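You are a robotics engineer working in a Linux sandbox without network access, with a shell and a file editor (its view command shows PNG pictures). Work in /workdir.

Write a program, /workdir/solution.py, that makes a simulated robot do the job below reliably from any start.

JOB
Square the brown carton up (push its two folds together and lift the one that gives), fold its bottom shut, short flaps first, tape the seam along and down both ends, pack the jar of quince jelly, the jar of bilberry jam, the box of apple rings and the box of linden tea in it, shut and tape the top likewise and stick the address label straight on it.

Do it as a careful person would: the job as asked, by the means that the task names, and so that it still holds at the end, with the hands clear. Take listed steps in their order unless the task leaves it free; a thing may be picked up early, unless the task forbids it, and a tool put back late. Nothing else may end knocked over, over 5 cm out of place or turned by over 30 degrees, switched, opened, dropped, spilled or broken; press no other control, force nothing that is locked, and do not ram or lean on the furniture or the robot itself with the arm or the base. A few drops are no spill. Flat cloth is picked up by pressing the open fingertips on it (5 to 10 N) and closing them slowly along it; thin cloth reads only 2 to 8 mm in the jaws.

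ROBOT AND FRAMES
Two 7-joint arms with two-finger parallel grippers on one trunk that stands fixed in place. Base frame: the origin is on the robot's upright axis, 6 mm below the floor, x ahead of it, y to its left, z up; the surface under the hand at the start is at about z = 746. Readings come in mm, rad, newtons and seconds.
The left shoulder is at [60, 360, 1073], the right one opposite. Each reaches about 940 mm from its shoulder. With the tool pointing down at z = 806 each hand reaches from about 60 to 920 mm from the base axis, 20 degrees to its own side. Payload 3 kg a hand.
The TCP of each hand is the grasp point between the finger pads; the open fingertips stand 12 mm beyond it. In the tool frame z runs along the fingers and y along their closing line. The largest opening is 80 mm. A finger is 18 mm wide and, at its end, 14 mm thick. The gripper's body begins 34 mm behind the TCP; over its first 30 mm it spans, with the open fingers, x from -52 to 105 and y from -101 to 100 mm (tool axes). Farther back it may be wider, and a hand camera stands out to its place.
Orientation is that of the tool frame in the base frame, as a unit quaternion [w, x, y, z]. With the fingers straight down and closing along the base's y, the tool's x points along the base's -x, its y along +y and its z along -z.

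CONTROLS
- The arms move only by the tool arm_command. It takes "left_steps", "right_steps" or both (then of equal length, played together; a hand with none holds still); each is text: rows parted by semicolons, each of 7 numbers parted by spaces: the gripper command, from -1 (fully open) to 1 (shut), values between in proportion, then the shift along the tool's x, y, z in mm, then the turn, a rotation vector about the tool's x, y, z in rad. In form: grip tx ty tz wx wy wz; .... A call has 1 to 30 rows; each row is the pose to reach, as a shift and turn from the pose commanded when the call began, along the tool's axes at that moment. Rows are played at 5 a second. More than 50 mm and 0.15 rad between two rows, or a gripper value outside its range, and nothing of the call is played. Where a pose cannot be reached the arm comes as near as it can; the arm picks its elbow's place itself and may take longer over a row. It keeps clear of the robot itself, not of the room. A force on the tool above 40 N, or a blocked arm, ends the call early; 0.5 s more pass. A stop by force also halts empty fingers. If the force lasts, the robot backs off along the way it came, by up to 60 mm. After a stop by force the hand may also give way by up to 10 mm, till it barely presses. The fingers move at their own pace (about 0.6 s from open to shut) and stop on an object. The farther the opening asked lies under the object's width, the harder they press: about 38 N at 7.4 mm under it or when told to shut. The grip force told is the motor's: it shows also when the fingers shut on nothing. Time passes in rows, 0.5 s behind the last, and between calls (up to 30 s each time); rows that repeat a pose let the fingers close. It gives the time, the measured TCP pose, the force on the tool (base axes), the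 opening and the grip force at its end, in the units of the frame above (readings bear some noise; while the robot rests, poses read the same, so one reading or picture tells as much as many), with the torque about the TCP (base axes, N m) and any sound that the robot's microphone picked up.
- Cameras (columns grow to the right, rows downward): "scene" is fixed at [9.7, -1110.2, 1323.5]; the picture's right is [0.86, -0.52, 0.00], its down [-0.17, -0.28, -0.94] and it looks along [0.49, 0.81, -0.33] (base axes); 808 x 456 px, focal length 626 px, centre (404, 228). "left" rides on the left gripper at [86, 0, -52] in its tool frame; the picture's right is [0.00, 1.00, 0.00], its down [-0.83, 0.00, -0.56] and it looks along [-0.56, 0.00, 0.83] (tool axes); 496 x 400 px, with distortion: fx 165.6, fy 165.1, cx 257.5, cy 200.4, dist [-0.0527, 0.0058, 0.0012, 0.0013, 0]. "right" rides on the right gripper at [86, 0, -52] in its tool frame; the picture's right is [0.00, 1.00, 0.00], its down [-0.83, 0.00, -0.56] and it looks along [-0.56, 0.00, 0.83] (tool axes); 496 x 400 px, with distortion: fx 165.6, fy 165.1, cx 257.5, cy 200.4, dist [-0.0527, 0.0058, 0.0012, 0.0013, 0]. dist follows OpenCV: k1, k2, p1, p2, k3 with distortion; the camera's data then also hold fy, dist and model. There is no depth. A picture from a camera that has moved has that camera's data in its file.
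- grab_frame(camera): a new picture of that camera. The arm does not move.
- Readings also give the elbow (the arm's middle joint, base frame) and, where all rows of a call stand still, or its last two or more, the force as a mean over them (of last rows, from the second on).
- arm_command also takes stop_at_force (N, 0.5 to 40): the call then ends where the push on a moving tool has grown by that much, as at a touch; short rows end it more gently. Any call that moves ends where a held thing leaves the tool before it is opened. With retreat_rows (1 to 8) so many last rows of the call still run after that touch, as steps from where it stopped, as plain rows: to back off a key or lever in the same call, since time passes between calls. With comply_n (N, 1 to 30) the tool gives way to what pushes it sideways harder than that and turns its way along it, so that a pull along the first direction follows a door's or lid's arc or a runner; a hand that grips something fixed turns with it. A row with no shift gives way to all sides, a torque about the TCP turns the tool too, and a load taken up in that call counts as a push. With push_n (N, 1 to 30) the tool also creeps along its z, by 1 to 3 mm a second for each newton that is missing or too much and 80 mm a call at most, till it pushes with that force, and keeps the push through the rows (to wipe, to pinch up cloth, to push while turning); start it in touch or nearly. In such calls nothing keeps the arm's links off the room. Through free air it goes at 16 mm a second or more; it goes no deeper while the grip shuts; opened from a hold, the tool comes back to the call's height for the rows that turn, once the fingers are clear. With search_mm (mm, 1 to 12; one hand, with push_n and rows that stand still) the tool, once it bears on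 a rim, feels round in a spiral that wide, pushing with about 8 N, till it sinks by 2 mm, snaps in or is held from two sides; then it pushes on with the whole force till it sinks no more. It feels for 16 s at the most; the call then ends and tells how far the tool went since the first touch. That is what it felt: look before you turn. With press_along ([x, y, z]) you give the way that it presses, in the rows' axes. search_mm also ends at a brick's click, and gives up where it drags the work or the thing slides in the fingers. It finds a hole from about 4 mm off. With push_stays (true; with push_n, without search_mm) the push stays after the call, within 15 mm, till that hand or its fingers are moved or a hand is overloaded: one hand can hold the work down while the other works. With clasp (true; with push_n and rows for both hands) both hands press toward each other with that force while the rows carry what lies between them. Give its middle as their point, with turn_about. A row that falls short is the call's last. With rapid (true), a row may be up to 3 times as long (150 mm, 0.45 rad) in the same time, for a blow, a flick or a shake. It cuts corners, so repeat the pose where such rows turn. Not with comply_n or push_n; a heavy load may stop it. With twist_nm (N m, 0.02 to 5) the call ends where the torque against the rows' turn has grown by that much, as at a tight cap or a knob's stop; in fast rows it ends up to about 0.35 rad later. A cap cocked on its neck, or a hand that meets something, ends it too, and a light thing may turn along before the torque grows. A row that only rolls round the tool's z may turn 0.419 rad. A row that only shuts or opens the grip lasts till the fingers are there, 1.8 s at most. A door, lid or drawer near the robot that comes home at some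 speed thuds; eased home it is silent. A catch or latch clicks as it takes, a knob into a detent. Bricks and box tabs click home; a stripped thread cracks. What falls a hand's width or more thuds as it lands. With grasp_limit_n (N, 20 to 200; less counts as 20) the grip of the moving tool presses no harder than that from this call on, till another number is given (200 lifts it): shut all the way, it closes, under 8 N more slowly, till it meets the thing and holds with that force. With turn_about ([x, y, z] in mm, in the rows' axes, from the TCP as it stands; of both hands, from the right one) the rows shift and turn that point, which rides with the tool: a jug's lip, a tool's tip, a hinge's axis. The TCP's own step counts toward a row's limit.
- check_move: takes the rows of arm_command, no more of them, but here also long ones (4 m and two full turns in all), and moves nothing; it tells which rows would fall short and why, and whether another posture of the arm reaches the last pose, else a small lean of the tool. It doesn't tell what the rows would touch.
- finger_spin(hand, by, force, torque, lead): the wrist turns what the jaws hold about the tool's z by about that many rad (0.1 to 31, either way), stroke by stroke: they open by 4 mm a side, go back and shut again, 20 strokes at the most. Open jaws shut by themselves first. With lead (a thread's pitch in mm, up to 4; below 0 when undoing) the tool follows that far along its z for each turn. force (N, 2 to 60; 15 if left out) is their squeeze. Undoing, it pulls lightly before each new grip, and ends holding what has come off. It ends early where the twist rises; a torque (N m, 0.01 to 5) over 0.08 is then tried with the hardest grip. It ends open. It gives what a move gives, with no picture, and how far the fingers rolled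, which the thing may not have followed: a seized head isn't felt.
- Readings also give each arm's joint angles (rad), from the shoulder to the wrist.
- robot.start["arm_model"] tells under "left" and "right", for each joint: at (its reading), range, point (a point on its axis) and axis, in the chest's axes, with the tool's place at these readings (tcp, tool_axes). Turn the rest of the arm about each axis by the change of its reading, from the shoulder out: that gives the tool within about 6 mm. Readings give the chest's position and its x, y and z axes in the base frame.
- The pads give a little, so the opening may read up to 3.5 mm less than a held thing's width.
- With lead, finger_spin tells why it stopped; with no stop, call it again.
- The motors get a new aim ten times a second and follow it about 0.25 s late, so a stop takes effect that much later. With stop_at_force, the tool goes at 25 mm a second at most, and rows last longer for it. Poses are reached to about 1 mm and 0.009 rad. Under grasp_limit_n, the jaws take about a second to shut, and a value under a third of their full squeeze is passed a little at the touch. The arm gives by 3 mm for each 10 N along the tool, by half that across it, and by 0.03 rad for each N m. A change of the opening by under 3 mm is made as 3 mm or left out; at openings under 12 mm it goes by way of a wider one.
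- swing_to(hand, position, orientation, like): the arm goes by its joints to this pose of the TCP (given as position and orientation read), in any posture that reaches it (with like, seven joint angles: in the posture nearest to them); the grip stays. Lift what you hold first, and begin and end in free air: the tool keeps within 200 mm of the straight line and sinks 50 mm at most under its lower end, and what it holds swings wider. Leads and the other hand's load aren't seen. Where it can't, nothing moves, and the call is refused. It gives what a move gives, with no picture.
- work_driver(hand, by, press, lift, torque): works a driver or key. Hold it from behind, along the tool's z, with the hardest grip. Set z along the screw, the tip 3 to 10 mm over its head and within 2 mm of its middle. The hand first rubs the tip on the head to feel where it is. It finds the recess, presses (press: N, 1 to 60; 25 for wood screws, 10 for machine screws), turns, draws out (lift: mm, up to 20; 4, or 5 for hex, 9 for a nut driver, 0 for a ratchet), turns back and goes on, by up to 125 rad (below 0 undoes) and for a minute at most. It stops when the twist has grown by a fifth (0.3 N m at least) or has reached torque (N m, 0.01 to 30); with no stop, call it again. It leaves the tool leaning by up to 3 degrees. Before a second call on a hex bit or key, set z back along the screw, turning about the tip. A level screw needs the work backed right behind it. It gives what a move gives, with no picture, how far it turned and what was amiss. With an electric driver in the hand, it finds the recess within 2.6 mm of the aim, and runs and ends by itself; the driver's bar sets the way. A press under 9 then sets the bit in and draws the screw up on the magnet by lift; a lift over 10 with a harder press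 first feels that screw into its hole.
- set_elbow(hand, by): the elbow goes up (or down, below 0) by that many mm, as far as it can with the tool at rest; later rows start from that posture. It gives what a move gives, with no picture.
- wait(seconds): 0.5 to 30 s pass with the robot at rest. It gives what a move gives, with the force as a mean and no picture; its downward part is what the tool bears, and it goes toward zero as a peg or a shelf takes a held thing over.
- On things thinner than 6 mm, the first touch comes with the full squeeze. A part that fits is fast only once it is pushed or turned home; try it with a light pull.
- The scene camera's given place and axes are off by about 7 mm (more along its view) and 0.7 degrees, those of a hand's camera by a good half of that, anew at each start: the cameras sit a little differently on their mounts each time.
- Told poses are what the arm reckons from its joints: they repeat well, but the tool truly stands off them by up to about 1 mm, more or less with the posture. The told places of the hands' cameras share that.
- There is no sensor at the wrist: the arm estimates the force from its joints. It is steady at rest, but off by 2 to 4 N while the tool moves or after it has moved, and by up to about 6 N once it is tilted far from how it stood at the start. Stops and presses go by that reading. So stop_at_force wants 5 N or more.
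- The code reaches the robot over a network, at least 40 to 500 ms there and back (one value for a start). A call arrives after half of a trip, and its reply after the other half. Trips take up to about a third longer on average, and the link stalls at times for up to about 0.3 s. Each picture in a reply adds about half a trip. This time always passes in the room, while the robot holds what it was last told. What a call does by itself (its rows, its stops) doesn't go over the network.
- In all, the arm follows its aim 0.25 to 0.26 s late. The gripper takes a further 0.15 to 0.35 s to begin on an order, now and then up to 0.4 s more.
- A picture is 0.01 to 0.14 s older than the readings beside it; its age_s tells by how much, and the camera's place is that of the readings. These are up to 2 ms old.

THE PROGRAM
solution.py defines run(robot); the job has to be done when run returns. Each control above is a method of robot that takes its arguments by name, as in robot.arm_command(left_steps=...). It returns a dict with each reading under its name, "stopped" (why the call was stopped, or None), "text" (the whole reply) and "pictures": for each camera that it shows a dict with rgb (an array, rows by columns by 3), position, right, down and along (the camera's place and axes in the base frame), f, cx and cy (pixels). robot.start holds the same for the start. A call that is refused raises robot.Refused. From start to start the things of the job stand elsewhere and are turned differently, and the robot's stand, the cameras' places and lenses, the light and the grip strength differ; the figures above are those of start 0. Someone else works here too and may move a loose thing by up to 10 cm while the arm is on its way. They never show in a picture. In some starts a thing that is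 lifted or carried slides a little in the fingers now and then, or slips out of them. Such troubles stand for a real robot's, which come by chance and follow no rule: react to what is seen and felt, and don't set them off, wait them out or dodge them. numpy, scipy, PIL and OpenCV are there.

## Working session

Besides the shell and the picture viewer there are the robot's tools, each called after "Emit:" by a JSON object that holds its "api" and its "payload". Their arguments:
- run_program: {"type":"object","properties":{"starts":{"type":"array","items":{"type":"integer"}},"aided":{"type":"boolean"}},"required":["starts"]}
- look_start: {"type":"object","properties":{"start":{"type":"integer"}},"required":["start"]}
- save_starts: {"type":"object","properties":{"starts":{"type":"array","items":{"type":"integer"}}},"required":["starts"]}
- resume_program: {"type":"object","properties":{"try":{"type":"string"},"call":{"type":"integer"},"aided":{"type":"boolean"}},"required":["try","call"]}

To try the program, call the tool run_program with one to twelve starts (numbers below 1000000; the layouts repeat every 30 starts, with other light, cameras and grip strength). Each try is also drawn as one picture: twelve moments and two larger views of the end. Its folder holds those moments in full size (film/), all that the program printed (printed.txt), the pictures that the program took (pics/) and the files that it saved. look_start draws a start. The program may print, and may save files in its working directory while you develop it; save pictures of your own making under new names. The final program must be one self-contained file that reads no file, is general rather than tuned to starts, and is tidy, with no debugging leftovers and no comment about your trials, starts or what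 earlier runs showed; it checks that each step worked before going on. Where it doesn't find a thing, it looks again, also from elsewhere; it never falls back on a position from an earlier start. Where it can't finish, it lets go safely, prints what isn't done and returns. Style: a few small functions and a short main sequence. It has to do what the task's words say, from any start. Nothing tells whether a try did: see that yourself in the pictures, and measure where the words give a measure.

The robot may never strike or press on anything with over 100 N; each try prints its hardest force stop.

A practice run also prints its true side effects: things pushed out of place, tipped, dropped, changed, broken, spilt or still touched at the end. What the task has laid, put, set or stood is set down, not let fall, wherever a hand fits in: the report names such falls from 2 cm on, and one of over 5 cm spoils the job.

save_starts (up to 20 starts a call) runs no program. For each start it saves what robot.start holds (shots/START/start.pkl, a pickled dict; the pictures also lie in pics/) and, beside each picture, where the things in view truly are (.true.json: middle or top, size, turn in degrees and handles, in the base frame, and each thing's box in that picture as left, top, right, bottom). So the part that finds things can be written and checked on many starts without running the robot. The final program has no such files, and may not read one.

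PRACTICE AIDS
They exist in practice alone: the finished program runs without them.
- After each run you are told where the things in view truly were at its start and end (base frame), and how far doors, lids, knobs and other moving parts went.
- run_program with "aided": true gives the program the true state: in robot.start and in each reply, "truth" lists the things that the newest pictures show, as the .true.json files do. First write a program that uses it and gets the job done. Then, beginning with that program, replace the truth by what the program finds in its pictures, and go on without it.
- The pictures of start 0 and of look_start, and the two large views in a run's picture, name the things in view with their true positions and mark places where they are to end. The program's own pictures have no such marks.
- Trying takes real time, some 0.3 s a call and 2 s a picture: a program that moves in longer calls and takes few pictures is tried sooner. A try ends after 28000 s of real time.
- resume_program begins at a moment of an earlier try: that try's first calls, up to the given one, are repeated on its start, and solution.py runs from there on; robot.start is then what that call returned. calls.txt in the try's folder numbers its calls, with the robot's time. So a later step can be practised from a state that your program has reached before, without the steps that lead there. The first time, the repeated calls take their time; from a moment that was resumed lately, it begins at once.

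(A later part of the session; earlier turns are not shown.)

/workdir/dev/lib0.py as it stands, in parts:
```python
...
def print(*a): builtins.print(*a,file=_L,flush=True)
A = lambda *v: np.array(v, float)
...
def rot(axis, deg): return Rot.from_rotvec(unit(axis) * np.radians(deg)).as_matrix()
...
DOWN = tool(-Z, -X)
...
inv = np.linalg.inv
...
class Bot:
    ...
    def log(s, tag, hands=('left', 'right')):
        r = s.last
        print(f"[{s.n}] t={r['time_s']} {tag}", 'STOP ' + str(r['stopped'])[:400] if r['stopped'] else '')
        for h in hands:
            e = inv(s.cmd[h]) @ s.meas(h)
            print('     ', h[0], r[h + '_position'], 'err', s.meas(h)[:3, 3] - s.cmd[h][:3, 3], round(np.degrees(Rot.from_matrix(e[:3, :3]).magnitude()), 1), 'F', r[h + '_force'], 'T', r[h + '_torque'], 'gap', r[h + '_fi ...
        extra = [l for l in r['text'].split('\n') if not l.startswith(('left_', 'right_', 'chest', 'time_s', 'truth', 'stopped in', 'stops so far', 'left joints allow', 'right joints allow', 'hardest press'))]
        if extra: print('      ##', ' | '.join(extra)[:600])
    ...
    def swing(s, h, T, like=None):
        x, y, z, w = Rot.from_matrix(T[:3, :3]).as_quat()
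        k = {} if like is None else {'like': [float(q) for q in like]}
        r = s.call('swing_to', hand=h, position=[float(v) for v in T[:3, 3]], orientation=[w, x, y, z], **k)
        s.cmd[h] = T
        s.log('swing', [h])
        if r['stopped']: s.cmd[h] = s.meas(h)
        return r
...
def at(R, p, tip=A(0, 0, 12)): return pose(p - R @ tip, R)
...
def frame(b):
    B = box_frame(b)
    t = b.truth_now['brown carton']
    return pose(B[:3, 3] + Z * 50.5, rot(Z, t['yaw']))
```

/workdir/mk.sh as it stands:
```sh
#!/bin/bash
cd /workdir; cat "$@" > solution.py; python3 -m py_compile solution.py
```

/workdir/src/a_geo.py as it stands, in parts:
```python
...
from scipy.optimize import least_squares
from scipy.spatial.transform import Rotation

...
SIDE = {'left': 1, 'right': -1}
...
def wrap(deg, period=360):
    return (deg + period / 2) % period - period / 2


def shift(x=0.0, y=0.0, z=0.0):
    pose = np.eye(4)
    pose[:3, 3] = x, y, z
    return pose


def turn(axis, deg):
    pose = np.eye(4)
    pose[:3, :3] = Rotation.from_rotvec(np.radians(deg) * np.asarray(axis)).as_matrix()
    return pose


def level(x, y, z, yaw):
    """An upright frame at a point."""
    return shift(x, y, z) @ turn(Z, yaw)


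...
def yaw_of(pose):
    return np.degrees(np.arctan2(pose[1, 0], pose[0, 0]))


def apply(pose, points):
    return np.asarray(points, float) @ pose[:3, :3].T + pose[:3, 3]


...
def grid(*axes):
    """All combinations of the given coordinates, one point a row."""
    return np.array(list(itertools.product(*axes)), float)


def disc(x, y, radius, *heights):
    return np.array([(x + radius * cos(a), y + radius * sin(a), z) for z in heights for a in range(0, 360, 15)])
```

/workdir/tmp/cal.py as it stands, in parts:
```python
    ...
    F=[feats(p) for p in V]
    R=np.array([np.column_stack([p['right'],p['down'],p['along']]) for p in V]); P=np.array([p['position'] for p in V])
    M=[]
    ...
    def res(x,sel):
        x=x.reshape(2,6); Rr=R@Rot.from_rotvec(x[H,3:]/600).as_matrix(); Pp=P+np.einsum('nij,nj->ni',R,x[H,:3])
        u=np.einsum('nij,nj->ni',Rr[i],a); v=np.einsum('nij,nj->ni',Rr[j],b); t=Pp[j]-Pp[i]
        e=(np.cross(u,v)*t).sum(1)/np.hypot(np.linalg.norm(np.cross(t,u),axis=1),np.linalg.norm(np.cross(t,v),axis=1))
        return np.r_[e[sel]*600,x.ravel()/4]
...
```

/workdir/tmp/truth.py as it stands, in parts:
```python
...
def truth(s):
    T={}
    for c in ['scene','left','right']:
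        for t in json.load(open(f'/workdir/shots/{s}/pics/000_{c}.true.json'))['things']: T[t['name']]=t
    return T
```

View /workdir/tmp/m.png

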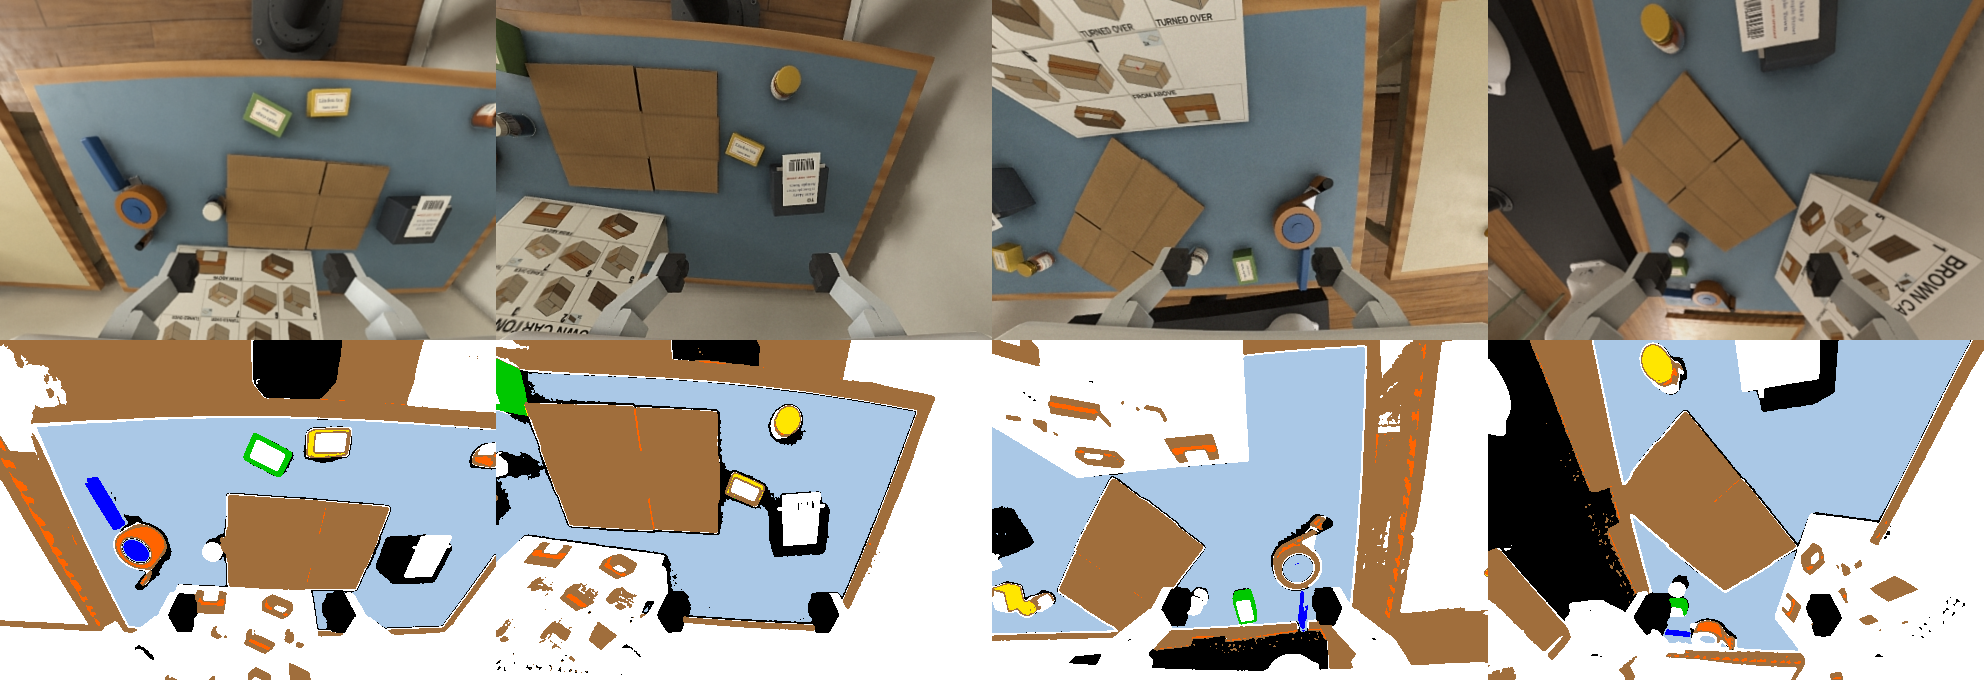

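```bash
cd /workdir && cat > src/b_shapes.py <<'EOF'
# ------------------------------------------------------------------ what things look like

# log(R/G), log(G/B) and log brightness, relative to the gripper's white shell
COLOURS = {'table': (-.21, -.15, -.45), 'card': (.23, .41, -.45), 'gold': (.18, .85, -.3), 'white': (0, .03, .1),
           'green': (-.2, .42, -.35), 'black': (-.05, -.04, -1.3), 'blue': (-.48, -.44, -.6), 'tape': (.42, .74, -.5)}
BROWN = ('card', 'tape')

HALF_LENGTH, HALF_WIDTH, WALL, FLAP, CARD = 120, 85, 101, 86.5, 4


class Part:
    """A convex piece of a thing, in a frame that stands on the table."""

    def __init__(self, colours, corners):
        self.colours, self.corners = colours, corners
        self.faces = np.unique(ConvexHull(corners).equations.round(3), axis=0)

    def distance(self, points):
        return (points @ self.faces[:, :3].T + self.faces[:, 3]).max(-1)


def block(colours, depth, width, low, high):
    return Part(colours, grid((-depth / 2, depth / 2), (-width / 2, width / 2), (low, high)))


def jar(lid):
    return [Part((), disc(0, 0, 26, 0, 50)), Part((lid,), disc(0, 0, 22, 52, 62))]


def box(colours, depth, width, height):
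    return [block(colours, depth, width, 0, height), block(('white',), .76 * depth, .66 * width, height - 1, height)]


SHAPES = {
    'apple rings': box(('green',), 85, 52, 40),
    'linden tea': box(('gold', 'card'), 75, 48, 36),
    'quince jelly': jar('gold'),
    'bilberry jam': jar('white'),
    'feeder': [Part(('black',), grid((-33, 85), (-60, 60), (0, 72))), block(('white',), 114, 76, 74, 75)],
    'tape gun': [Part(('blue',), grid((-153, -20), (-27.5, -5.5), (14, 44))), Part(BROWN, disc(38, 9.5, 53, 5, 53)),
                 Part(('blue',), disc(38, 9.5, 37, 53, 55)), Part(('black', *BROWN), disc(142.5, -51.5, 11, 4, 54))],
    'leaflet': [Part(('white',), np.vstack([grid((0, 3), (-210, 210), (0,)), grid((186,), (-210, 210), (265,))]))],
    'flat carton': [block(BROWN, WALL + 2 * FLAP, 2 * (HALF_LENGTH + HALF_WIDTH), 0, 12)],
}
LEAFLET_FOOT = [Part(('white',), grid((0, 30), (-210, 210), (0, 1)))]
GOODS = list(SHAPES)[:4]


def hand_parts(gap):
    """The corners of the fingers, the body, the camera and the wrist, in the tool's frame."""
    fingers = [np.vstack([grid((-9, 9), (s * gap / 2, s * (gap / 2 + 14)), (12,)),
                          grid((-11, 11), (s * gap / 2, s * (gap / 2 + 26)), (-14, -34))]) for s in (1, -1)]
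    return fingers + [grid((-32, 32), (-101, 101), (-34, -100)), grid((-52, -32), (-35, 35), (-40, -100)),
                      grid((66, 105), (-20, 20), (-34, -72)), grid((-50, 50), (-50, 50), (-100, -260))]


EOF
cat > src/c_vision.py <<'EOF'
# ------------------------------------------------------------------ pictures

CAMERA = shift(86, 0, -52) @ turn(Y, -34.17) @ turn(Z, 90)


class View:
    """A picture from a hand, with the true place of its camera."""

    def __init__(self, hand, picture, gap, mount):
        self.hand, self.rgb = hand, np.ascontiguousarray(picture['rgb'], np.uint8)
        self.pose = shift(*picture['position'])
        axes = np.column_stack([picture[axis] for axis in ('right', 'down', 'along')])
        self.pose[:3, :3] = Rotation.from_matrix(axes).as_matrix()
        self.pose = self.pose @ mount
        self.lens = np.array([[picture['f'], 0, picture['cx']], [0, picture.get('fy', picture['f']), picture['cy']],
                              [0, 0, 1]])
        self.dist = np.array(picture.get('dist', np.zeros(5)), float)
        own = np.zeros(self.rgb.shape[:2], np.uint8)
        shell = int(self.pixels(apply(inv(CAMERA), (26, 0, -34)))[1])
        own[shell:] = 1
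        for finger in hand_parts(gap)[:2]:
            cv2.fillConvexPoly(own, cv2.convexHull(self.pixels(apply(inv(CAMERA), finger)).astype(np.int32)), 1)
        self.free = 1 - cv2.dilate(own, np.ones((17, 17))).astype(np.float32)
        self.smooth = cv2.GaussianBlur(self.rgb.astype(np.float32), (0, 0), .6) + 2
        red, green, blue = np.log(self.smooth / np.median(self.smooth[-40:, 100:-100], (0, 1))).transpose(2, 0, 1)
        tint = np.dstack([red - green, green - blue, (red + green + blue) / 3])
        self.kind = np.argmin([norm((tint - c) * (1, .7, .15), axis=2) for c in COLOURS.values()], 0)

    def mask(self, colours):
        return np.isin(self.kind, [list(COLOURS).index(c) for c in colours]) * self.free

    def pixels(self, local):
        """Where points given in the camera's frame show; far outside the picture if they don't."""
        k1, k2, p1, p2, k3 = self.dist
        x, y = (local[..., i] / np.maximum(local[..., 2], 1e-3) for i in (0, 1))
        r2 = x * x + y * y
        gain = 1 + r2 * (k1 + r2 * (k2 + r2 * k3))
        bent = np.stack([x * gain + 2 * p1 * x * y + p2 * (r2 + 2 * x * x),
                         y * gain + 2 * p2 * x * y + p1 * (r2 + 2 * y * y)], -1)
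        return np.where(r2[..., None] < 6, bent * self.lens.diagonal()[:2] + self.lens[:2, 2], -99)

    def project(self, points):
        return self.pixels(apply(inv(self.pose), points))

    def features(self):
        """Unit rays to the picture's key points, and their descriptors."""
        grey = cv2.resize(cv2.cvtColor(self.rgb, cv2.COLOR_RGB2GRAY), None, fx=2, fy=2, interpolation=cv2.INTER_CUBIC)
        free = cv2.resize(self.free.astype(np.uint8), grey.shape[::-1])
        keys, words = cv2.SIFT_create(1500, 3, .012, 10, 1.6, True).detectAndCompute(grey, free)
        spots = (np.array([[key.pt] for key in keys]) - .5) / 2
        rays = cv2.undistortPointsIter(spots, self.lens, self.dist, None, None, (3, 50, 1e-9))[:, 0]
        rays = np.column_stack([rays, np.ones(len(rays))])
        return rays / norm(rays, axis=1)[:, None], np.sqrt(words / words.sum(1)[:, None])


def sample(image, pixels):
    return cv2.remap(image, pixels.astype(np.float32), None, cv2.INTER_LINEAR)


def share(views, colours, points):
    """For a 2-D array of points, the share of the views in which each has one of the colours."""
    hits, seen = 0, 1e-6
    for view in views:
        pixels = view.project(points)
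        sight = view.pose[:3, 3] - points
        weight = (300 / norm(sight, axis=-1)) ** 4
        hits = hits + weight * sample(view.mask(colours), pixels)
        seen = seen + weight * sample(view.free, pixels)
    return hits / seen


def matched_rays(views):
    """Pairs of rays to the same spot: both views' numbers and both rays."""
    features = [view.features() for view in views]
    for i, j in itertools.combinations(range(len(views)), 2):
        (rays_i, words_i), (rays_j, words_j) = features[i], features[j]
        other = inv(views[i].pose) @ views[j].pose
        if norm(other[:3, 3]) > 40:
            planes = np.cross(other[:3, 3], rays_i)
            planes /= norm(planes, axis=1)[:, None]
            alike = words_i @ words_j.T * (abs(planes @ other[:3, :3] @ rays_j.T) < .05)
            second, best = np.partition(alike, -2)[:, -2:].T
            mate = alike.argmax(1)
            sure = (alike.argmax(0)[mate] == np.arange(len(mate))) & (best > .92) & (1 - best < .6 * (1 - second))
            yield from ((i, j, rays_i[k], rays_j[mate[k]]) for k in np.flatnonzero(sure))


def calibrate(views):
    """How each camera sits off its told place: the offsets that make matched rays meet."""
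    first, second, rays_a, rays_b = map(np.array, zip(*matched_rays(views)))

    def mounts(offsets):
        return {hand: shift(*o[:3]) @ turn(o[3:], .1) for hand, o in zip(SIDE, offsets.reshape(2, 6))}

    def misses(offsets):
        mount = mounts(offsets)
        poses = np.array([view.pose @ mount[view.hand] for view in views])
        a = np.einsum('nij,nj->ni', poses[first, :3, :3], rays_a)
        b = np.einsum('nij,nj->ni', poses[second, :3, :3], rays_b)
        base = poses[second, :3, 3] - poses[first, :3, 3]
        scale = np.hypot(norm(np.cross(base, a), axis=1), norm(np.cross(base, b), axis=1))
        return np.append(600 * (np.cross(a, b) * base).sum(1) / scale, offsets / 4)

    found = np.zeros(12)
    for scale in (5, 1.5):
        found = least_squares(misses, found, loss='cauchy', f_scale=scale).x
    return mounts(found)


def stencil(parts, index, yaw, cell):
    """A kernel that answers to a part seen from above: its colour inside, other colours around it."""
    size = int(max(norm(part.corners[:, :2], axis=1).max() for part in parts) / cell) + 6
    inside = np.zeros((2 * size + 1,) * 2, np.uint8)
    for k, part in enumerate(parts[index:]):
        corners = apply(turn(Z, yaw), part.corners)[:, 1::-1] / cell + size
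        cv2.fillConvexPoly(inside, cv2.convexHull(corners.round().astype(np.int32)), int(k == 0))
    around = cv2.dilate(inside, np.ones((9, 9))) - cv2.dilate(inside, np.ones((3, 3)))
    return inside / inside.sum() - around / around.sum()


def scan(parts, views, centre, reach, allowed, cell=4):
    """The best rough pose of a shape within reach of a point on the table, and its score (0 to 1)."""
    axes = [np.arange(c - r, c + r, cell) for c, r in zip(centre, reach)]
    floor = np.dstack([*np.meshgrid(*axes, indexing='ij'), np.full([len(axis) for axis in axes], centre[2])])
    layers = {k: share(views, part.colours, floor + Z * part.corners[:, 2].max()).astype(np.float32)
              for k, part in enumerate(parts) if part.colours}
    inside, best = allowed(floor), (-1, None)
    for yaw in range(-180, 180, 4):
        score = inside * np.mean([cv2.filter2D(layer, -1, stencil(parts, k, yaw, cell), borderType=cv2.BORDER_CONSTANT)
                                  for k, layer in layers.items()], 0)
        if score.max() > best[0]:
            best = score.max(), level(*floor.reshape(-1, 3)[score.argmax()], yaw)
    return best[::-1]


def outline(view, part, pose):
    """Points along a part's outline as the view sees it, their pixels and the outward normals there."""
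    local = apply(inv(view.pose) @ pose, part.corners)
    hull = cv2.convexHull((local[:, :2] / np.maximum(local[:, 2:], 1)).astype(np.float32), returnPoints=False)
    ring = part.corners[hull[:, 0]]
    sides = np.roll(ring, -1, 0) - ring
    ends = np.cumsum(norm(sides, axis=1))
    way = np.arange(.5, 80) / 80 * ends[-1]
    side = np.searchsorted(ends, way)
    ahead = sides[side] / norm(sides[side], axis=1)[:, None]
    points = ring[side] + sides[side] - ahead * (ends[side] - way)[:, None]
    pixels = view.project(apply(pose, points))
    normals = (view.project(apply(pose, points + ahead)) - pixels)[:, ::-1] * (1, -1)
    shown = (sample(view.free, pixels[None])[0] > .99) & (local[:, 2].min() > 1)
    return points[shown], pixels[shown], normals[shown] / norm(normals[shown], axis=1)[:, None]


def edges(view, part, pose, reach):
    """For each outline point: its pixels per unit of x, y, z and yaw, and how far out the part's edge really lies."""
    points, pixels, normals = outline(view, part, pose)
    if not len(points):
        return np.zeros((0, 5))
    offsets = np.arange(-reach - 2.5, reach + 2.6, .25)
    line = pixels[:, None] + offsets[:, None] * normals[:, None]
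    rgb, within, free = (sample(image, line) for image in (view.smooth, view.mask(part.colours), view.free))
    strength = norm(rgb[:, 13:-7] - rgb[:, 7:-13], axis=2) * within[:, :-20] * (free - within)[:, 20:]
    strength *= 1 - .4 * (offsets[10:-10] / reach) ** 2
    miss = np.where(strength.max(1) > 5, offsets[10:-10][strength.argmax(1)], np.nan)
    rates = [((view.project(apply(pose @ level(*unit), points)) - pixels) * normals).sum(1) for unit in np.eye(4)]
    return np.column_stack([*rates, miss])


def fit(parts, views, pose, free_height=False):
    """Lay a shape's outline on the edges in the views. Gives the pose and the share of the outline that fits."""
    held = np.diag([.02, .02, .02 if free_height else 1e6, .02])
    for reach in (12, 8, 5, 5):
        found = np.vstack([edges(view, part, pose, reach) for view in views for part in parts if part.colours])
        rates, miss = np.hsplit(found[np.isfinite(found[:, 4])], [4])
        change = np.zeros((4, 1))
        for slack in np.geomspace(reach / 2, .7, 12):
            weights = 1 / (1 + ((miss - rates @ change) / slack) ** 2) ** 2
            change = np.linalg.solve(rates.T @ (weights * rates) + held, rates.T @ (weights * miss))
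        pose = pose @ level(*change[:, 0])
    return pose, np.sum(abs(miss - rates @ change) < 1.5) / max(len(found), 30)


EOF
sed -i 's/^from scipy.spatial.transform/from scipy.spatial import ConvexHull\nfrom scipy.spatial.transform/' src/a_geo.py
cat > tmp/env.py <<'EOF'
import glob,json,time,sys
exec(''.join(open(f).read() for f in sorted(glob.glob('/workdir/src/*.py'))))
np.set_printoptions(precision=1,suppress=True,linewidth=200)
def load(f):
    p=json.load(open(f[:-4]+'.json')); p['rgb']=cv2.imread(f)[...,::-1].copy(); return p
def handpics(D): return sorted([f for f in glob.glob(D+'/pics/*.png') if 'scene' not in f],key=lambda f:int(f.split('/')[-1].split('_')[0]))
def hand_of(f): return 'left' if 'left' in f else 'right'
def true_poses(T):
    zt=min(t['foot_top_z'][0] for t in T.values() if 'foot_top_z' in t); P={}
    for n,m,dy,dx in(('apple rings','box of apple rings',90,0),('linden tea','box of linden tea',90,0),('quince jelly','jar of quince jelly',0,0),('bilberry jam','jar of bilberry jam',0,0),('feeder','address label',90,0),('tape gun','blue tape gun',0,0),('leaflet','leaflet',90,-96)):
        if m in T: P[n]=level(*T[m]['centre'][:2],zt,T[m]['yaw']+dy)@shift(dx)
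    ci=T['brown carton inside']; P['flat carton']=level(*ci['top'][:2],zt,ci['yaw']+90)@shift(44.5,-85)
    return zt,P
EOF
cat > tmp/t1.py <<'EOF'
from env import *
for D in sys.argv[1:]:
    t0=time.time()
    V=[View(hand_of(f),load(f),80,np.eye(4)) for f in handpics(D)]
    M=calibrate(V)
    for v in V: v.pose=v.pose@M[v.hand]
    zt,P=true_poses(json.load(open(D+'/truth.json')))
    print(D,zt,round(time.time()-t0,1),[M[h][:3,3] for h in M])
    for n in P:
        t0=time.time()
        c,s=scan(LEAFLET_FOOT if n=='leaflet' else SHAPES[n],V,(650,0,zt),(450,750),lambda p:(p[...,0]>350)&(p[...,0]<900)&(abs(p[...,1])<540))
        if n=='leaflet': c=level(*c[:3,3],wrap(yaw_of(c),180))
        f,q=fit(SHAPES[n],V,c); g,q2=fit(SHAPES[n],V,f,True)
        e=lambda T:np.r_[(inv(P[n])@T)[:3,3],0 if 'j' in n else wrap(yaw_of(inv(P[n])@T),180)]
        print('  ',n.ljust(13),'%.2f'%s,e(c)[[0,1,3]],'%.2f'%q,e(f)[[0,1,3]],'%.2f'%q2,e(g),round(time.time()-t0,1))
EOF
cd tmp && python3 t1.py ../runs/034*
```

```text
../runs/034_start0 746.0 4.8 [array([ 0.6, -2.3, -1.2]), array([-2.1, -1.5, -0.8])]
   apple rings   0.83 [ 0.1  2.2 -1. ] 0.94 [ 0.1 -0.5 -0. ] 0.95 [ 0.1 -0.5  0.3 -0.1] 1.1
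   linden tea    0.74 [-1.   0.1 -1. ] 0.82 [0.  0.5 0. ] 0.81 [ 0.   0.5 -0.2  0. ] 1.1
   quince jelly  0.85 [0.3 3.1 0. ] 0.80 [-0.  -0.1  0. ] 0.76 [-0.4 -0.2 -1.   0. ] 0.4
   bilberry jam  0.95 [-1.2  0.7  0. ] 0.96 [0.  1.4 0. ] 0.97 [-0.1  1.1 -0.7  0. ] 0.4
   feeder        0.82 [ 1. -1.  2.] 0.76 [ 0.1 -0.  -0.5] 0.76 [-0.4 -0.1  1.2 -0.6] 1.1
   tape gun      0.72 [-2.8  4.9  1. ] 0.76 [-1.4  0.3  0.5] 0.76 [-1.4  0.2 -0.1  0.5] 1.7
   leaflet       0.50 [34.8  2.8 -1. ] 0.69 [ 2.3 -1.3  0. ] 0.77 [-2.  -0.3  6.1  0. ] 0.5
   flat carton   0.93 [ 0.8 -4.1  0. ] 0.63 [ 2.6 -5.8  0.7] 0.69 [ 2.6 -4.  -3.2  0.6] 0.6
../runs/034_start1 740.0 4.3 [array([ 3.3, -1.9, -4.2]), array([ 2.2, -0.2,  3.1])]
   apple rings   0.51 [15.5  0.  -1. ] 0.89 [-1.4  0.2 -0.2] 0.89 [-1.   0.6  1.6 -0.1] 1.2
   linden tea    0.80 [1.8 0.8 2. ] 0.79 [0.2 0.5 0.3] 0.84 [-0.7  0.7  2.7  0.2] 1.2
   quince jelly  0.83 [4.1 0.4 0. ] 0.76 [ 0.2 -0.4  0. ] 0.84 [-0.2 -0.8  2.4  0. ] 0.5
   bilberry jam  0.92 [ 2.  -1.1  0. ] 0.83 [-0.8 -0.5  0. ] 0.83 [-0.8 -0.1  0.9  0. ] 0.5
   feeder        0.84 [-2.2 -1.8 -1. ] 0.73 [-0.1 -0.8 -0.5] 0.76 [-0.5 -0.8  1.6 -0.5] 1.2
   tape gun      0.62 [ 0.6  6.1 -4. ] 0.60 [-1.1 -2.   1.3] 0.59 [-1.2 -1.1  1.2  1.2] 1.8
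   leaflet       0.52 [33.   1.2  1. ] 0.69 [ 1.1 -2.6  0. ] 0.79 [-2.6 -1.5  6.9  0.2] 0.5
   flat carton   0.93 [-1.5 -0.2  0. ] 0.77 [-1.2 -4.3 -0.1] 0.80 [-0.6 -4.1 -1.6 -0.4] 0.7
../runs/034_start2 750.0 3.9 [array([-3.9, -3. , -3.9]), array([-3. ,  1.1, -4.2])]
   apple rings   0.81 [ 1.8 -2.6 -2. ] 0.90 [ 1.2 -0.4 -0.5] 0.90 [ 1.3 -0.4  0.1 -0.6] 1.2
   linden tea    0.78 [-0.7 -0.7 -6. ] 0.84 [-0.1  1.2  0.3] 0.85 [-0.6  0.8  1.2  0.1] 1.2
   quince jelly  0.53 [-2.9 -2.1  0. ] 0.55 [-0.5  0.1  0. ] 0.58 [-0.5 -1.2 -1.3  0. ] 0.5
   bilberry jam  0.87 [ 0.1 -4.   0. ] 0.82 [-1.1 -0.4  0. ] 0.81 [-1.  -0.3 -0.4  0. ] 0.5
   feeder        0.82 [ 0.5 -1.3  5. ] 0.79 [-0.5  0.4  0.7] 0.79 [-1.   0.5  1.5  0.6] 1.1
   tape gun      0.70 [-2.3  4.9 -1. ] 0.74 [-1.5  0.1  0.4] 0.73 [-1.8  0.5  0.8  0.3] 1.7
   flat carton   0.91 [ 1.3 -6.7  0. ] 0.60 [ 0.3 -0.8  0.2] 0.60 [ 0.4 -0.7  0.4  0.1] 0.7
../runs/034_start3 748.0 4.3 [array([4.5, 1.6, 6.5]), array([ 0.5,  1. , -4.8])]
   apple rings   0.84 [ 3.   0.9 -1. ] 0.92 [ 0.7 -0.6 -0.1] 0.92 [ 0.9 -0.5  0.5 -0.1] 1.1
   linden tea    0.79 [ 1.3 -0.6  2. ] 0.80 [ 0.9  0.6 -0.3] 0.81 [ 0.7  0.8  0.7 -0.2] 1.1
   quince jelly  0.78 [ 1.3 -0.5  0. ] 0.73 [ 0.2 -1.   0. ] 0.72 [-0.4 -0.7 -1.8  0. ] 0.5
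   bilberry jam  0.88 [-1.7 -1.5  0. ] 0.85 [-0.2 -0.3  0. ] 0.87 [-0.3 -0.4 -0.8  0. ] 0.5
   feeder        0.84 [-2.3 -1.7  3. ] 0.80 [-0.5  0.3  0.3] 0.79 [-0.8  0.2  0.7  0.3] 1.2
   tape gun      0.52 [-2.3  1.7  1. ] 0.52 [-0.8 -1.4  0.7] 0.53 [-0.8 -0.8  1.4  0.6] 1.8
   leaflet       0.52 [ 2.1 -6.5 -1. ] 0.63 [ 1.9 -3.8  0.1] 0.70 [-0.7 -0.8  5.5  0.1] 0.5
   flat carton   0.88 [ 0.9 -4.   0. ] 0.65 [-2.2 -0.6  1.1] 0.65 [-2.3 -0.5  0.3  1.1] 0.6
```

```bash
cd /workdir/tmp && rm -f m.png && cat > t2.py <<'EOF'
from env import *
ims=[]
for D,k in(('../runs/034_start1',(2,3)),('../runs/034_start3',(2,3))):
    V=[View(hand_of(f),load(f),80,np.eye(4)) for f in handpics(D)]
    M=calibrate(V)
    for v in V: v.pose=v.pose@M[v.hand]
    zt,P=true_poses(json.load(open(D+'/truth.json')))
    T=P['flat carton']
    g=np.dstack([*np.meshgrid(np.arange(160,-160,-.8),np.arange(230,-230,-.8),indexing='ij'),np.full((400,575),11)])
    for i in k:
        im=cv2.remap(V[i].rgb[...,::-1],V[i].project(apply(T,g)).astype('f4'),None,cv2.INTER_CUBIC)
        for x in(-137,-50,50,137):
            for y in(-205,35,205): cv2.drawMarker(im,(int((230-y)/.8),int((160-x)/.8)),(0,255,255),0,7)
        ims.append(im)
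cv2.imwrite('m.png',np.vstack([np.hstack(ims[:2]),np.hstack(ims[2:])]))
EOF
python3 t2.py
```

```text
(no output)
```

View /workdir/tmp/m.png

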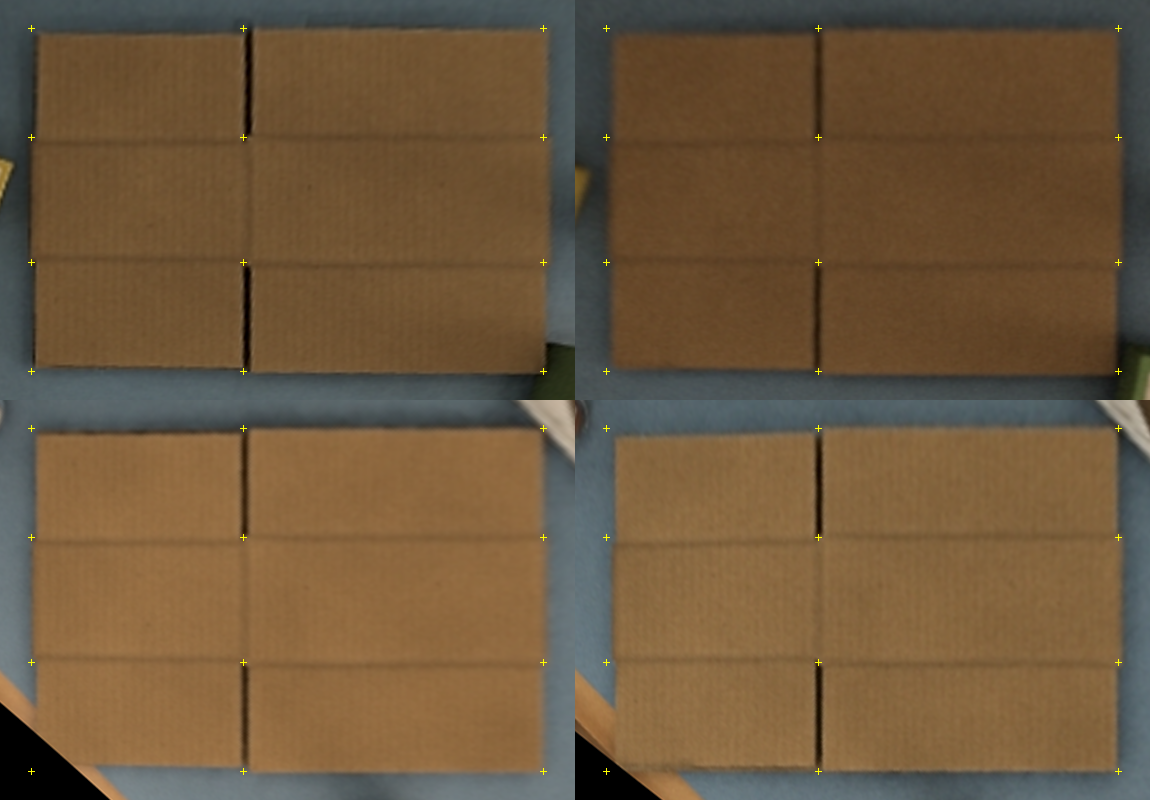

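```bash
cd /workdir; for r in 010 011; do echo "## $r"; sed -n '/^def run/,$p' runs/${r}_start5/solution.py; head -c 0 /dev/null; cat runs/${r}_start5/log.txt 2>/dev/null | grep -v '\] look' | sed 's/ q \[.*//; s/ T \[[^]]*\]//' | tr -s ' ' | cut -c1-170 | head -50; done; grep -v '\] look' runs/005_start5/log.txt | sed 's/ q \[.*//; s/ T \[[^]]*\]//' | tr -s ' ' | cut -c1-150 | tail -42
```

```text
## 010
def run(robot):
    b = Bot(robot)
    zt = 733
    R = rot(Z, 2); u, v = R[:, 0], R[:, 1]
    c = A(555, 139, zt)
    RR = lambda t: R @ rot(X, t) @ DOWN
    RL = lambda t: R @ rot(X, -t) @ tool(-Z, Y)
    def at(Rr, y, z, tip=A(-9, 0, 12), x=0): return pose(c + u * x + v * y + Z * z - Rr @ tip, Rr)
    g = 65
    def wall(t, r, tilt, dy=0, dz=0): return at(RR(tilt), dy - 120 - r * cd(t) - 4 * sd(t), dz + 4 + r * sd(t) - 4 * cd(t), A(0, -g / 2, 12))
    b.move(right=[wall(35, 130, 30, -60, 60), wall(35, 130, 60, -50, -5), wall(35, 130, 60, 0, -3)], left=at(RL(10), 122, 7), rg=g, v=100); b.state()
    ts = (45, 55, 65, 75, 85, 92)
    b.move(right=[wall(t, 130, 60 - (t - 35) / 57 * 15) for t in ts], left=[at(RL(a), 121 + a / 10, 3 + 18 * sd(a)) for a in (12, 16, 22, 28, 35, 38)], v=60, hold=2); b.state()
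    b.move(right=wall(92, 130, 45, 0, -7), v=20, hold=2); b.state()
    b.move(left=b.by('left', A(0, 15, 0)), right=b.cmd['right'], v=20, hold=2); b.state()
    b.move(left=b.by('left', A(0, 40, 120))); b.state()
    # left bottom flap, pushed in with a level shut hand
    H = R @ rot(X, -80) @ DOWN
    H = H @ rot(Z, -90)
    print(H)
    b.move(left=[at(RL(80), 200, 150, x=-100, tip=A(0, 0, 12))], lg=0); b.look('left')
    b.move(left=[at(RL(80), 135, 120, x=-80, tip=A(0, 0, 12)), at(RL(80), 85, 120, x=-70, tip=A(0, 0, 12))], v=50, hold=2); b.state()
    b.move(left=[at(RL(80), 160, 120, x=-80, tip=A(0, 0, 12))], v=50); b.state()
[1] t=39.3 
 l [550.8, 272.1, 750.9] err [0.4 0.2 0.6] 0.3 F [1.0, 2.0, 0.1] gap 49.9 0.0
 r [563.1, -83.8, 840.1] err [ 0.3 -0. 0.7] 0.6 F [1.3, 0.9, 0.4] gap 65.1 0.0
 bbf=0 lbf=0 rbf=-0 btf=0 ltf=0 rtf=-0 bw=146 lw=34 rw=34 [([555.0, 139.0, 735.0], -88.0, 0), ([511.0, 138.0, 822.0], -88.0, None)]
[3] t=43.9 
 l [550.0, 278.7, 752.3] err [-0.1 0.5 1.3] 0.3 F [0.7, 2.2, 2.0] gap 49.9 0.1
 r [558.4, 33.2, 898.6] err [-0.3 -0.9 0.1] 0.3 F [0.1, -0.2, 0.9] gap 65.1 0.9
 bbf=0 fbf=0 lbf=0 rbf=-0 btf=0 ftf=1 ltf=0 rtf=-0 bw=89 lw=91 rw=91 [([555.0, 140.0, 735.0], -88.0, 0)]
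[5] t=46.1 
 r [557.9, 33.8, 895.7] err [-0.8 -0.3 4.2] 0.8 F [-2.5, -0.1, 10.7] gap 65.9 3.3
 bbf=0 fbf=0 lbf=0 rbf=-0 btf=0 ftf=1 ltf=0 rtf=-0 bw=89 lw=91 rw=91 [([555.0, 140.0, 735.0], -88.0, 0)]
[7] t=48.8 
 l [549.8, 293.5, 751.7] err [-0.3 0.3 0.7] 0.7 F [-1.1, -2.2, 3.9] gap 49.9 0.1
 r [558.1, 34.2, 895.6] err [-0.6 0.1 4.1] 0.6 F [-1.6, 0.9, 10.5] gap 65.9 3.8
 bbf=0 fbf=0 lbf=0 rbf=-0 btf=0 ftf=1 ltf=0 rtf=-0 bw=89 lw=91 rw=91 [([555.0, 140.0, 735.0], -88.0, 0)]
[9] t=51.1 
 l [549.7, 333.3, 871.3] err [-0.4 0.1 0.3] 0.3 F [1.2, 0.6, 0.3] gap 49.9 0.0
 bbf=0 fbf=0 lbf=0 rbf=-0 btf=0 ftf=1 ltf=0 rtf=-0 bw=89 lw=91 rw=91 [([555.0, 140.0, 735.0], -88.0, 0)]
[[ 0. -1. 0. ]
 [-0.2 -0. -1. ]
 [ 1. -0. -0.2]]
[11] t=53.7 
 l [448.2, 347.0, 886.4] err [ 0.5 -0.2 1.3] 0.3 F [0.5, -0.2, 4.6] gap 0.0 31.9
[13] t=55.6 STOP stopped in row 3 (left hand): the force on the tool passed its limit at 40 N (the readings are from after the stop); the commanded pose is now the measur
 l [450.8, 345.0, 883.7] err [-30.9 111.7 28.6] 2.2 F [0.0, 2.2, 1.7] gap 2.0 0.0
 bbf=0 fbf=0 lbf=0 rbf=-0 btf=0 ftf=1 ltf=0 rtf=-0 bw=116 lw=64 rw=64 [([551.0, 205.0, 735.0], -88.0, 0)]
[15] t=57.8 STOP stopped in row 4 (left hand): the force on the tool passed its limit at 46 N (the readings are from after the stop); the commanded pose is now the measur
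 l [460.2, 336.9, 876.4] err [-8.9 29. 21.3] 7.2 F [-0.9, 1.8, -0.1] gap 0.0 0.1
 bbf=0 fbf=0 lbf=0 rbf=-0 btf=0 ftf=1 ltf=0 rtf=-0 bw=118 lw=62 rw=62 [([552.0, 211.0, 735.0], -88.0, 0), ([507.0, 210.0, 822.0], -88.0, None)]
## 011
def run(robot):
    b = Bot(robot)
    zt = 733
    R = rot(Z, 2); u, v = R[:, 0], R[:, 1]
    c = A(555, 140, zt)
    def at(Rr, x, y, z, tip=A(0, 0, 12)): return pose(c + u * x + v * y + Z * z - Rr @ tip, Rr)
    H0 = R @ rot(X, -80) @ DOWN
    H = lambda a: R @ rot(Z, a) @ rot(X, -80) @ tool(-Z, -Y)
    b.move(left=[at(H0, -50, 200, 190), at(H(0), -100, 160, 110)], lg=0); b.look('left')
    def flap(t, r=50): return at(H(t * 0.7), -46.5 - r * cd(t) - 4 * sd(t), 120 - r * sd(t) + 4 * cd(t), 100)
    for t1 in (20, 45, 90):
        b.move(left=[flap(t) for t in np.linspace(-10, t1, 5)], v=60, hold=1); b.state()
        b.move(left=[flap(t) for t in np.linspace(t1, -10, 4)[1:]], v=60); b.state()
    b.call('wait', seconds=10); b.state()
    b.move(left=[flap(t) for t in np.linspace(-10, 115, 7)], v=60, hold=1); b.state()
    b.move(left=[flap(t) for t in np.linspace(115, 10, 5)[1:]], v=60); b.state()
    b.move(right=b.by('right', A(0, -100, 40)), v=40); b.state()
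[1] t=57.0 
 l [449.8, 308.2, 845.4] err [ 0.7 -0. 0.3] 0.5 F [0.6, 0.0, 2.3] gap 0.0 31.7
[3] t=60.0 
 l [453.0, 257.7, 835.0] err [-0.2 3.1 -0.1] 0.5 F [-1.0, 8.3, 1.8] gap 0.0 31.5
 bbf=0 fbf=0 lbf=18 rbf=-0 btf=0 ftf=1 ltf=0 rtf=-0 bw=90 lw=90 rw=90 [([556.0, 140.0, 735.0], -88.0, 0)]
[5] t=62.0 
 l [456.7, 281.2, 835.6] err [0.3 0.2 0.5] 0.3 F [0.1, 0.8, 0.9] gap 0.0 31.7
 bbf=0 fbf=0 lbf=6 rbf=-0 btf=0 ftf=1 ltf=0 rtf=-0 bw=89 lw=91 rw=91 [([556.0, 140.0, 735.0], -88.0, 0)]
[7] t=65.7 
 l [460.4, 238.3, 835.3] err [-0.4 4. 0.2] 0.7 F [-3.1, 10.6, 1.2] gap 0.0 31.5
 bbf=0 fbf=0 lbf=43 rbf=-0 btf=0 ftf=1 ltf=0 rtf=-0 bw=90 lw=90 rw=90 [([556.0, 140.0, 735.0], -88.0, 0)]
[9] t=68.5 
 l [456.8, 280.6, 835.4] err [ 0.4 -0.4 0.3] 0.3 F [-1.4, -0.5, 0.0] gap 0.0 31.4
 bbf=0 fbf=0 lbf=20 rbf=-0 btf=0 ftf=1 ltf=0 rtf=-0 bw=89 lw=91 rw=91 [([556.0, 139.0, 735.0], -87.0, 0)]
[11] t=72.7 
 l [487.1, 215.8, 834.8] err [-4.3 2.6 -0.3] 2.1 F [-10.9, 16.3, 1.6] gap 0.0 32.1
 bbf=1 fbf=-0 lbf=75 rbf=-0 btf=0 ftf=1 ltf=0 rtf=-0 bw=92 lw=88 rw=88 []
[13] t=75.9 
 l [456.9, 281.6, 835.0] err [ 0.5 0.6 -0.1] 0.5 F [0.2, 0.4, 0.7] gap 0.0 31.6
 bbf=1 fbf=0 lbf=39 rbf=-0 btf=0 ftf=1 ltf=0 rtf=-0 bw=91 lw=89 rw=89 [([562.0, 144.0, 735.0], -88.0, 0)]
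 bbf=1 fbf=0 lbf=39 rbf=-0 btf=0 ftf=1 ltf=0 rtf=-0 bw=91 lw=89 rw=89 [([562.0, 144.0, 735.0], -88.0, 0)]
[17] t=91.7 
 l [511.0, 213.6, 835.1] err [-0.8 0.1 0. ] 0.3 F [-4.4, 4.7, -1.3] gap 0.0 31.3
 bbf=2 fbf=0 lbf=81 rbf=-0 btf=0 ftf=1 ltf=0 rtf=-0 bw=92 lw=88 rw=88 []
[19] t=95.5 
 l [452.7, 263.0, 835.2] err [-0.1 -0.5 0.1] 0.4 F [-0.2, 1.1, 1.9] gap 0.0 31.9
 bbf=2 fbf=0 lbf=43 rbf=-0 btf=0 ftf=1 ltf=0 rtf=-0 bw=92 lw=88 rw=88 []
[21] t=99.8 
 r [558.0, -65.8, 932.8] err [-0.3 -0.1 -2.6] 1.0 F [1.9, 2.6, -1.0] gap 65.1 0.0
 bbf=2 fbf=-2 lbf=43 rbf=-0 btf=0 ftf=1 ltf=0 rtf=-0 bw=95 lw=85 rw=85 []
 bbf=0 fbf=0 lbf=0 rbf=-0 ftf=0 ltf=0 rtf=-0 bw=178 lw=2 rw=2 [([556.0, 141.0, 735.0], -88.0, 0), ([511.0, 139.0, 822.0], -88.0, None)]
y0 -285.93421310702246
[7] t=11.6 
 l [551.2, 271.3, 747.6] err [0.2 4.8 0.6] 0.6 F [0.3, 5.7, -0.3] gap 49.9 0.1
 r [565.5, -157.2, 748.0] err [-0.2 -1.7 0.1] 0.4 F [1.3, -4.9, -0.1] gap 49.9 0.2
 ## stops so far: 1, the hardest at 40 N
 bbf=0 fbf=0 lbf=0 rbf=-0 ftf=0 ltf=0 rtf=-0 bw=178 lw=2 rw=2 [([556.0, 143.0, 735.0], -88.0, 0), ([511.0, 141.0, 822.0], -88.0, None)]
[9] t=14.4 arc 6 
 l [550.5, 272.5, 747.2] err [-0.5 5.6 -0.1] 0.9 F [-0.4, 6.9, 0.0] gap 49.9 0.1
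 r [565.5, -156.5, 757.8] err [-0.2 -1.9 -0.8] 0.4 F [1.4, -3.4, -1.8] gap 49.9 0.1
 ## stops so far: 1, the hardest at 40 N
 bbf=0 fbf=0 lbf=0 rbf=-0 ftf=0 ltf=0 rtf=-0 bw=178 lw=2 rw=2 [([555.0, 144.0, 738.0], -88.0, 1), ([511.0, 144.0, 825.0], -88.0, None)]
[11] t=17.3 arc 12 
 l [551.1, 273.7, 747.3] err [ 0.2 6.4 -0.3] 0.4 F [-1.0, 9.2, -1.2] gap 49.9 0.0
 r [565.2, -154.9, 774.4] err [-0.4 -3. -0.6] 0.1 F [1.4, -7.0, -1.7] gap 49.9 0.3
 ## stops so far: 1, the hardest at 40 N
 bbf=0 fbf=0 lbf=0 rbf=-0 ftf=0 ltf=0 rtf=-0 bw=178 lw=2 rw=2 [([556.0, 145.0, 743.0], -88.0, 4), ([511.0, 148.0, 829.0], -88.0, None)]
[13] t=20.1 arc 20 
 l [551.1, 276.5, 747.4] err [ 0.2 8.7 -0.6] 0.7 F [-0.3, 13.7, -1.5] gap 49.9 0.1
 r [566.0, -150.2, 796.5] err [ 0.6 -4.7 0.1] 0.2 F [1.6, -11.1, 1.2] gap 49.9 0.0
 ## stops so far: 1, the hardest at 40 N
 bbf=0 fbf=0 lbf=0 rbf=-0 ftf=0 ltf=0 rtf=-0 bw=178 lw=2 rw=2 [([556.0, 147.0, 750.0], -88.0, 7), ([511.0, 156.0, 836.0], -88.0, None)]
[15] t=23.0 arc 45 
 l [551.5, 273.5, 749.6] err [0.6 4.2 0.7] 0.5 F [-0.3, 3.7, -0.2] gap 49.9 0.1
 r [563.5, -107.3, 854.1] err [-0.5 -0.4 -0.1] 0.2 F [0.7, 0.0, 1.7] gap 49.9 0.0
 ## stops so far: 1, the hardest at 40 N
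 bbf=0 fbf=0 lbf=0 rbf=-0 btf=0 ftf=0 ltf=0 rtf=-0 bw=133 lw=47 rw=47 [([556.0, 141.0, 738.0], -88.0, 1)]
[17] t=25.8 arc 70 
 l [551.1, 273.8, 749.7] err [0.3 3.3 0.1] 0.5 F [-0.8, 0.6, -0.5] gap 49.9 0.0
 r [562.2, -46.9, 890.1] err [ 0.3 -0.6 0. ] 0.3 F [-0.8, -1.0, 0.0] gap 49.9 0.1
 ## stops so far: 1, the hardest at 40 N
 bbf=0 fbf=0 lbf=0 rbf=-0 btf=0 ftf=0 ltf=0 rtf=-0 bw=107 lw=73 rw=73 [([556.0, 140.0, 739.0], -88.0, 2)]
[19] t=28.7 arc 90 
 l [550.7, 274.8, 750.3] err [-0.1 3.5 0.4] 0.6 F [1.0, 3.1, -0.8] gap 49.9 0.0
 r [559.8, 9.9, 897.8] err [-0.1 -0.5 -0.1] 0.2 F [0.0, -1.5, 0.1] gap 49.9 0.1
 ## stops so far: 1, the hardest at 40 N
 bbf=0 fbf=0 lbf=0 rbf=-0 btf=0 ftf=1 ltf=0 rtf=-0 bw=78 lw=102 rw=102 [([556.0, 114.0, 736.0], -88.0, 1)]
[21] t=31.5 
 r [560.7, -29.5, 898.1] err [-0.6 0.1 0.2] 0.4 F [0.7, 0.9, 0.3] gap 49.9 0.0
 ## stops so far: 1, the hardest at 40 N
 bbf=0 fbf=0 lbf=0 rbf=-0 btf=0 ftf=1 ltf=0 rtf=-0 bw=102 lw=78 rw=78 [([555.0, 138.0, 735.0], -88.0, 0)]
 bbf=0 fbf=0 lbf=0 rbf=-0 btf=0 ftf=1 ltf=0 rtf=-0 bw=102 lw=78 rw=78 [([555.0, 138.0, 735.0], -88.0, 0)]
```

```bash
cd /workdir && cat > dev/e23.py <<'EOF'
def run(robot):
    import time
    b = Bot(robot); zt = 733
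    b.swing('right', pose([480, -330, zt + 330], DOWN), [0.3, 0, 0, 2.2, 0, 0.95, 0.3])
    b.swing('left', pose([480, 400, zt + 330], DOWN), [0.3, 0, 0, 2.2, 0, 0.95, 0.3])
    grip = pose([-45, -16.5, 2], DOWN)
    roller = (inv(grip) @ A(142.5, -51.5, 0, 1))[:3]
    for H in (109, 191.5):
      for yaw in (0, -20, -40, 15):
        for x0 in (430, 480, 530, 600):
            for y0 in (-110, -40, 30):
                C = pose([x0, y0, zt + H], rot(Z, yaw))
                gun = lambda x, z, al: C @ at(rot(Y, al) @ rot(X, 90) @ DOWN, A(x, 0, z), roller)
                t = []
                for w in ((50,100,65),(160,60,100),(150,-50,100),(131,0,100),(70,5,90),(-110,5,45),(-135,-11,12),(-127,-55,12),(-136,-55,55),(-160,-55,65),(-170,40,65),(50,60,65)):
                    d = inv(b.cmd['right']) @ gun(*w)
                    t.append('1 ' + ' '.join('%.2f' % x for x in d[:3, 3]) + ' ' + ' '.join('%.5f' % x for x in Rot.from_matrix(d[:3, :3]).as_rotvec()))
                r = robot.check_move(right_steps='; '.join(t))
                print(H, yaw, x0, y0, r['text'].replace('\n', ' | ')[:600])
EOF
./mk.sh dev/lib0.py dev/e23.py
```

```text
(no output)
```

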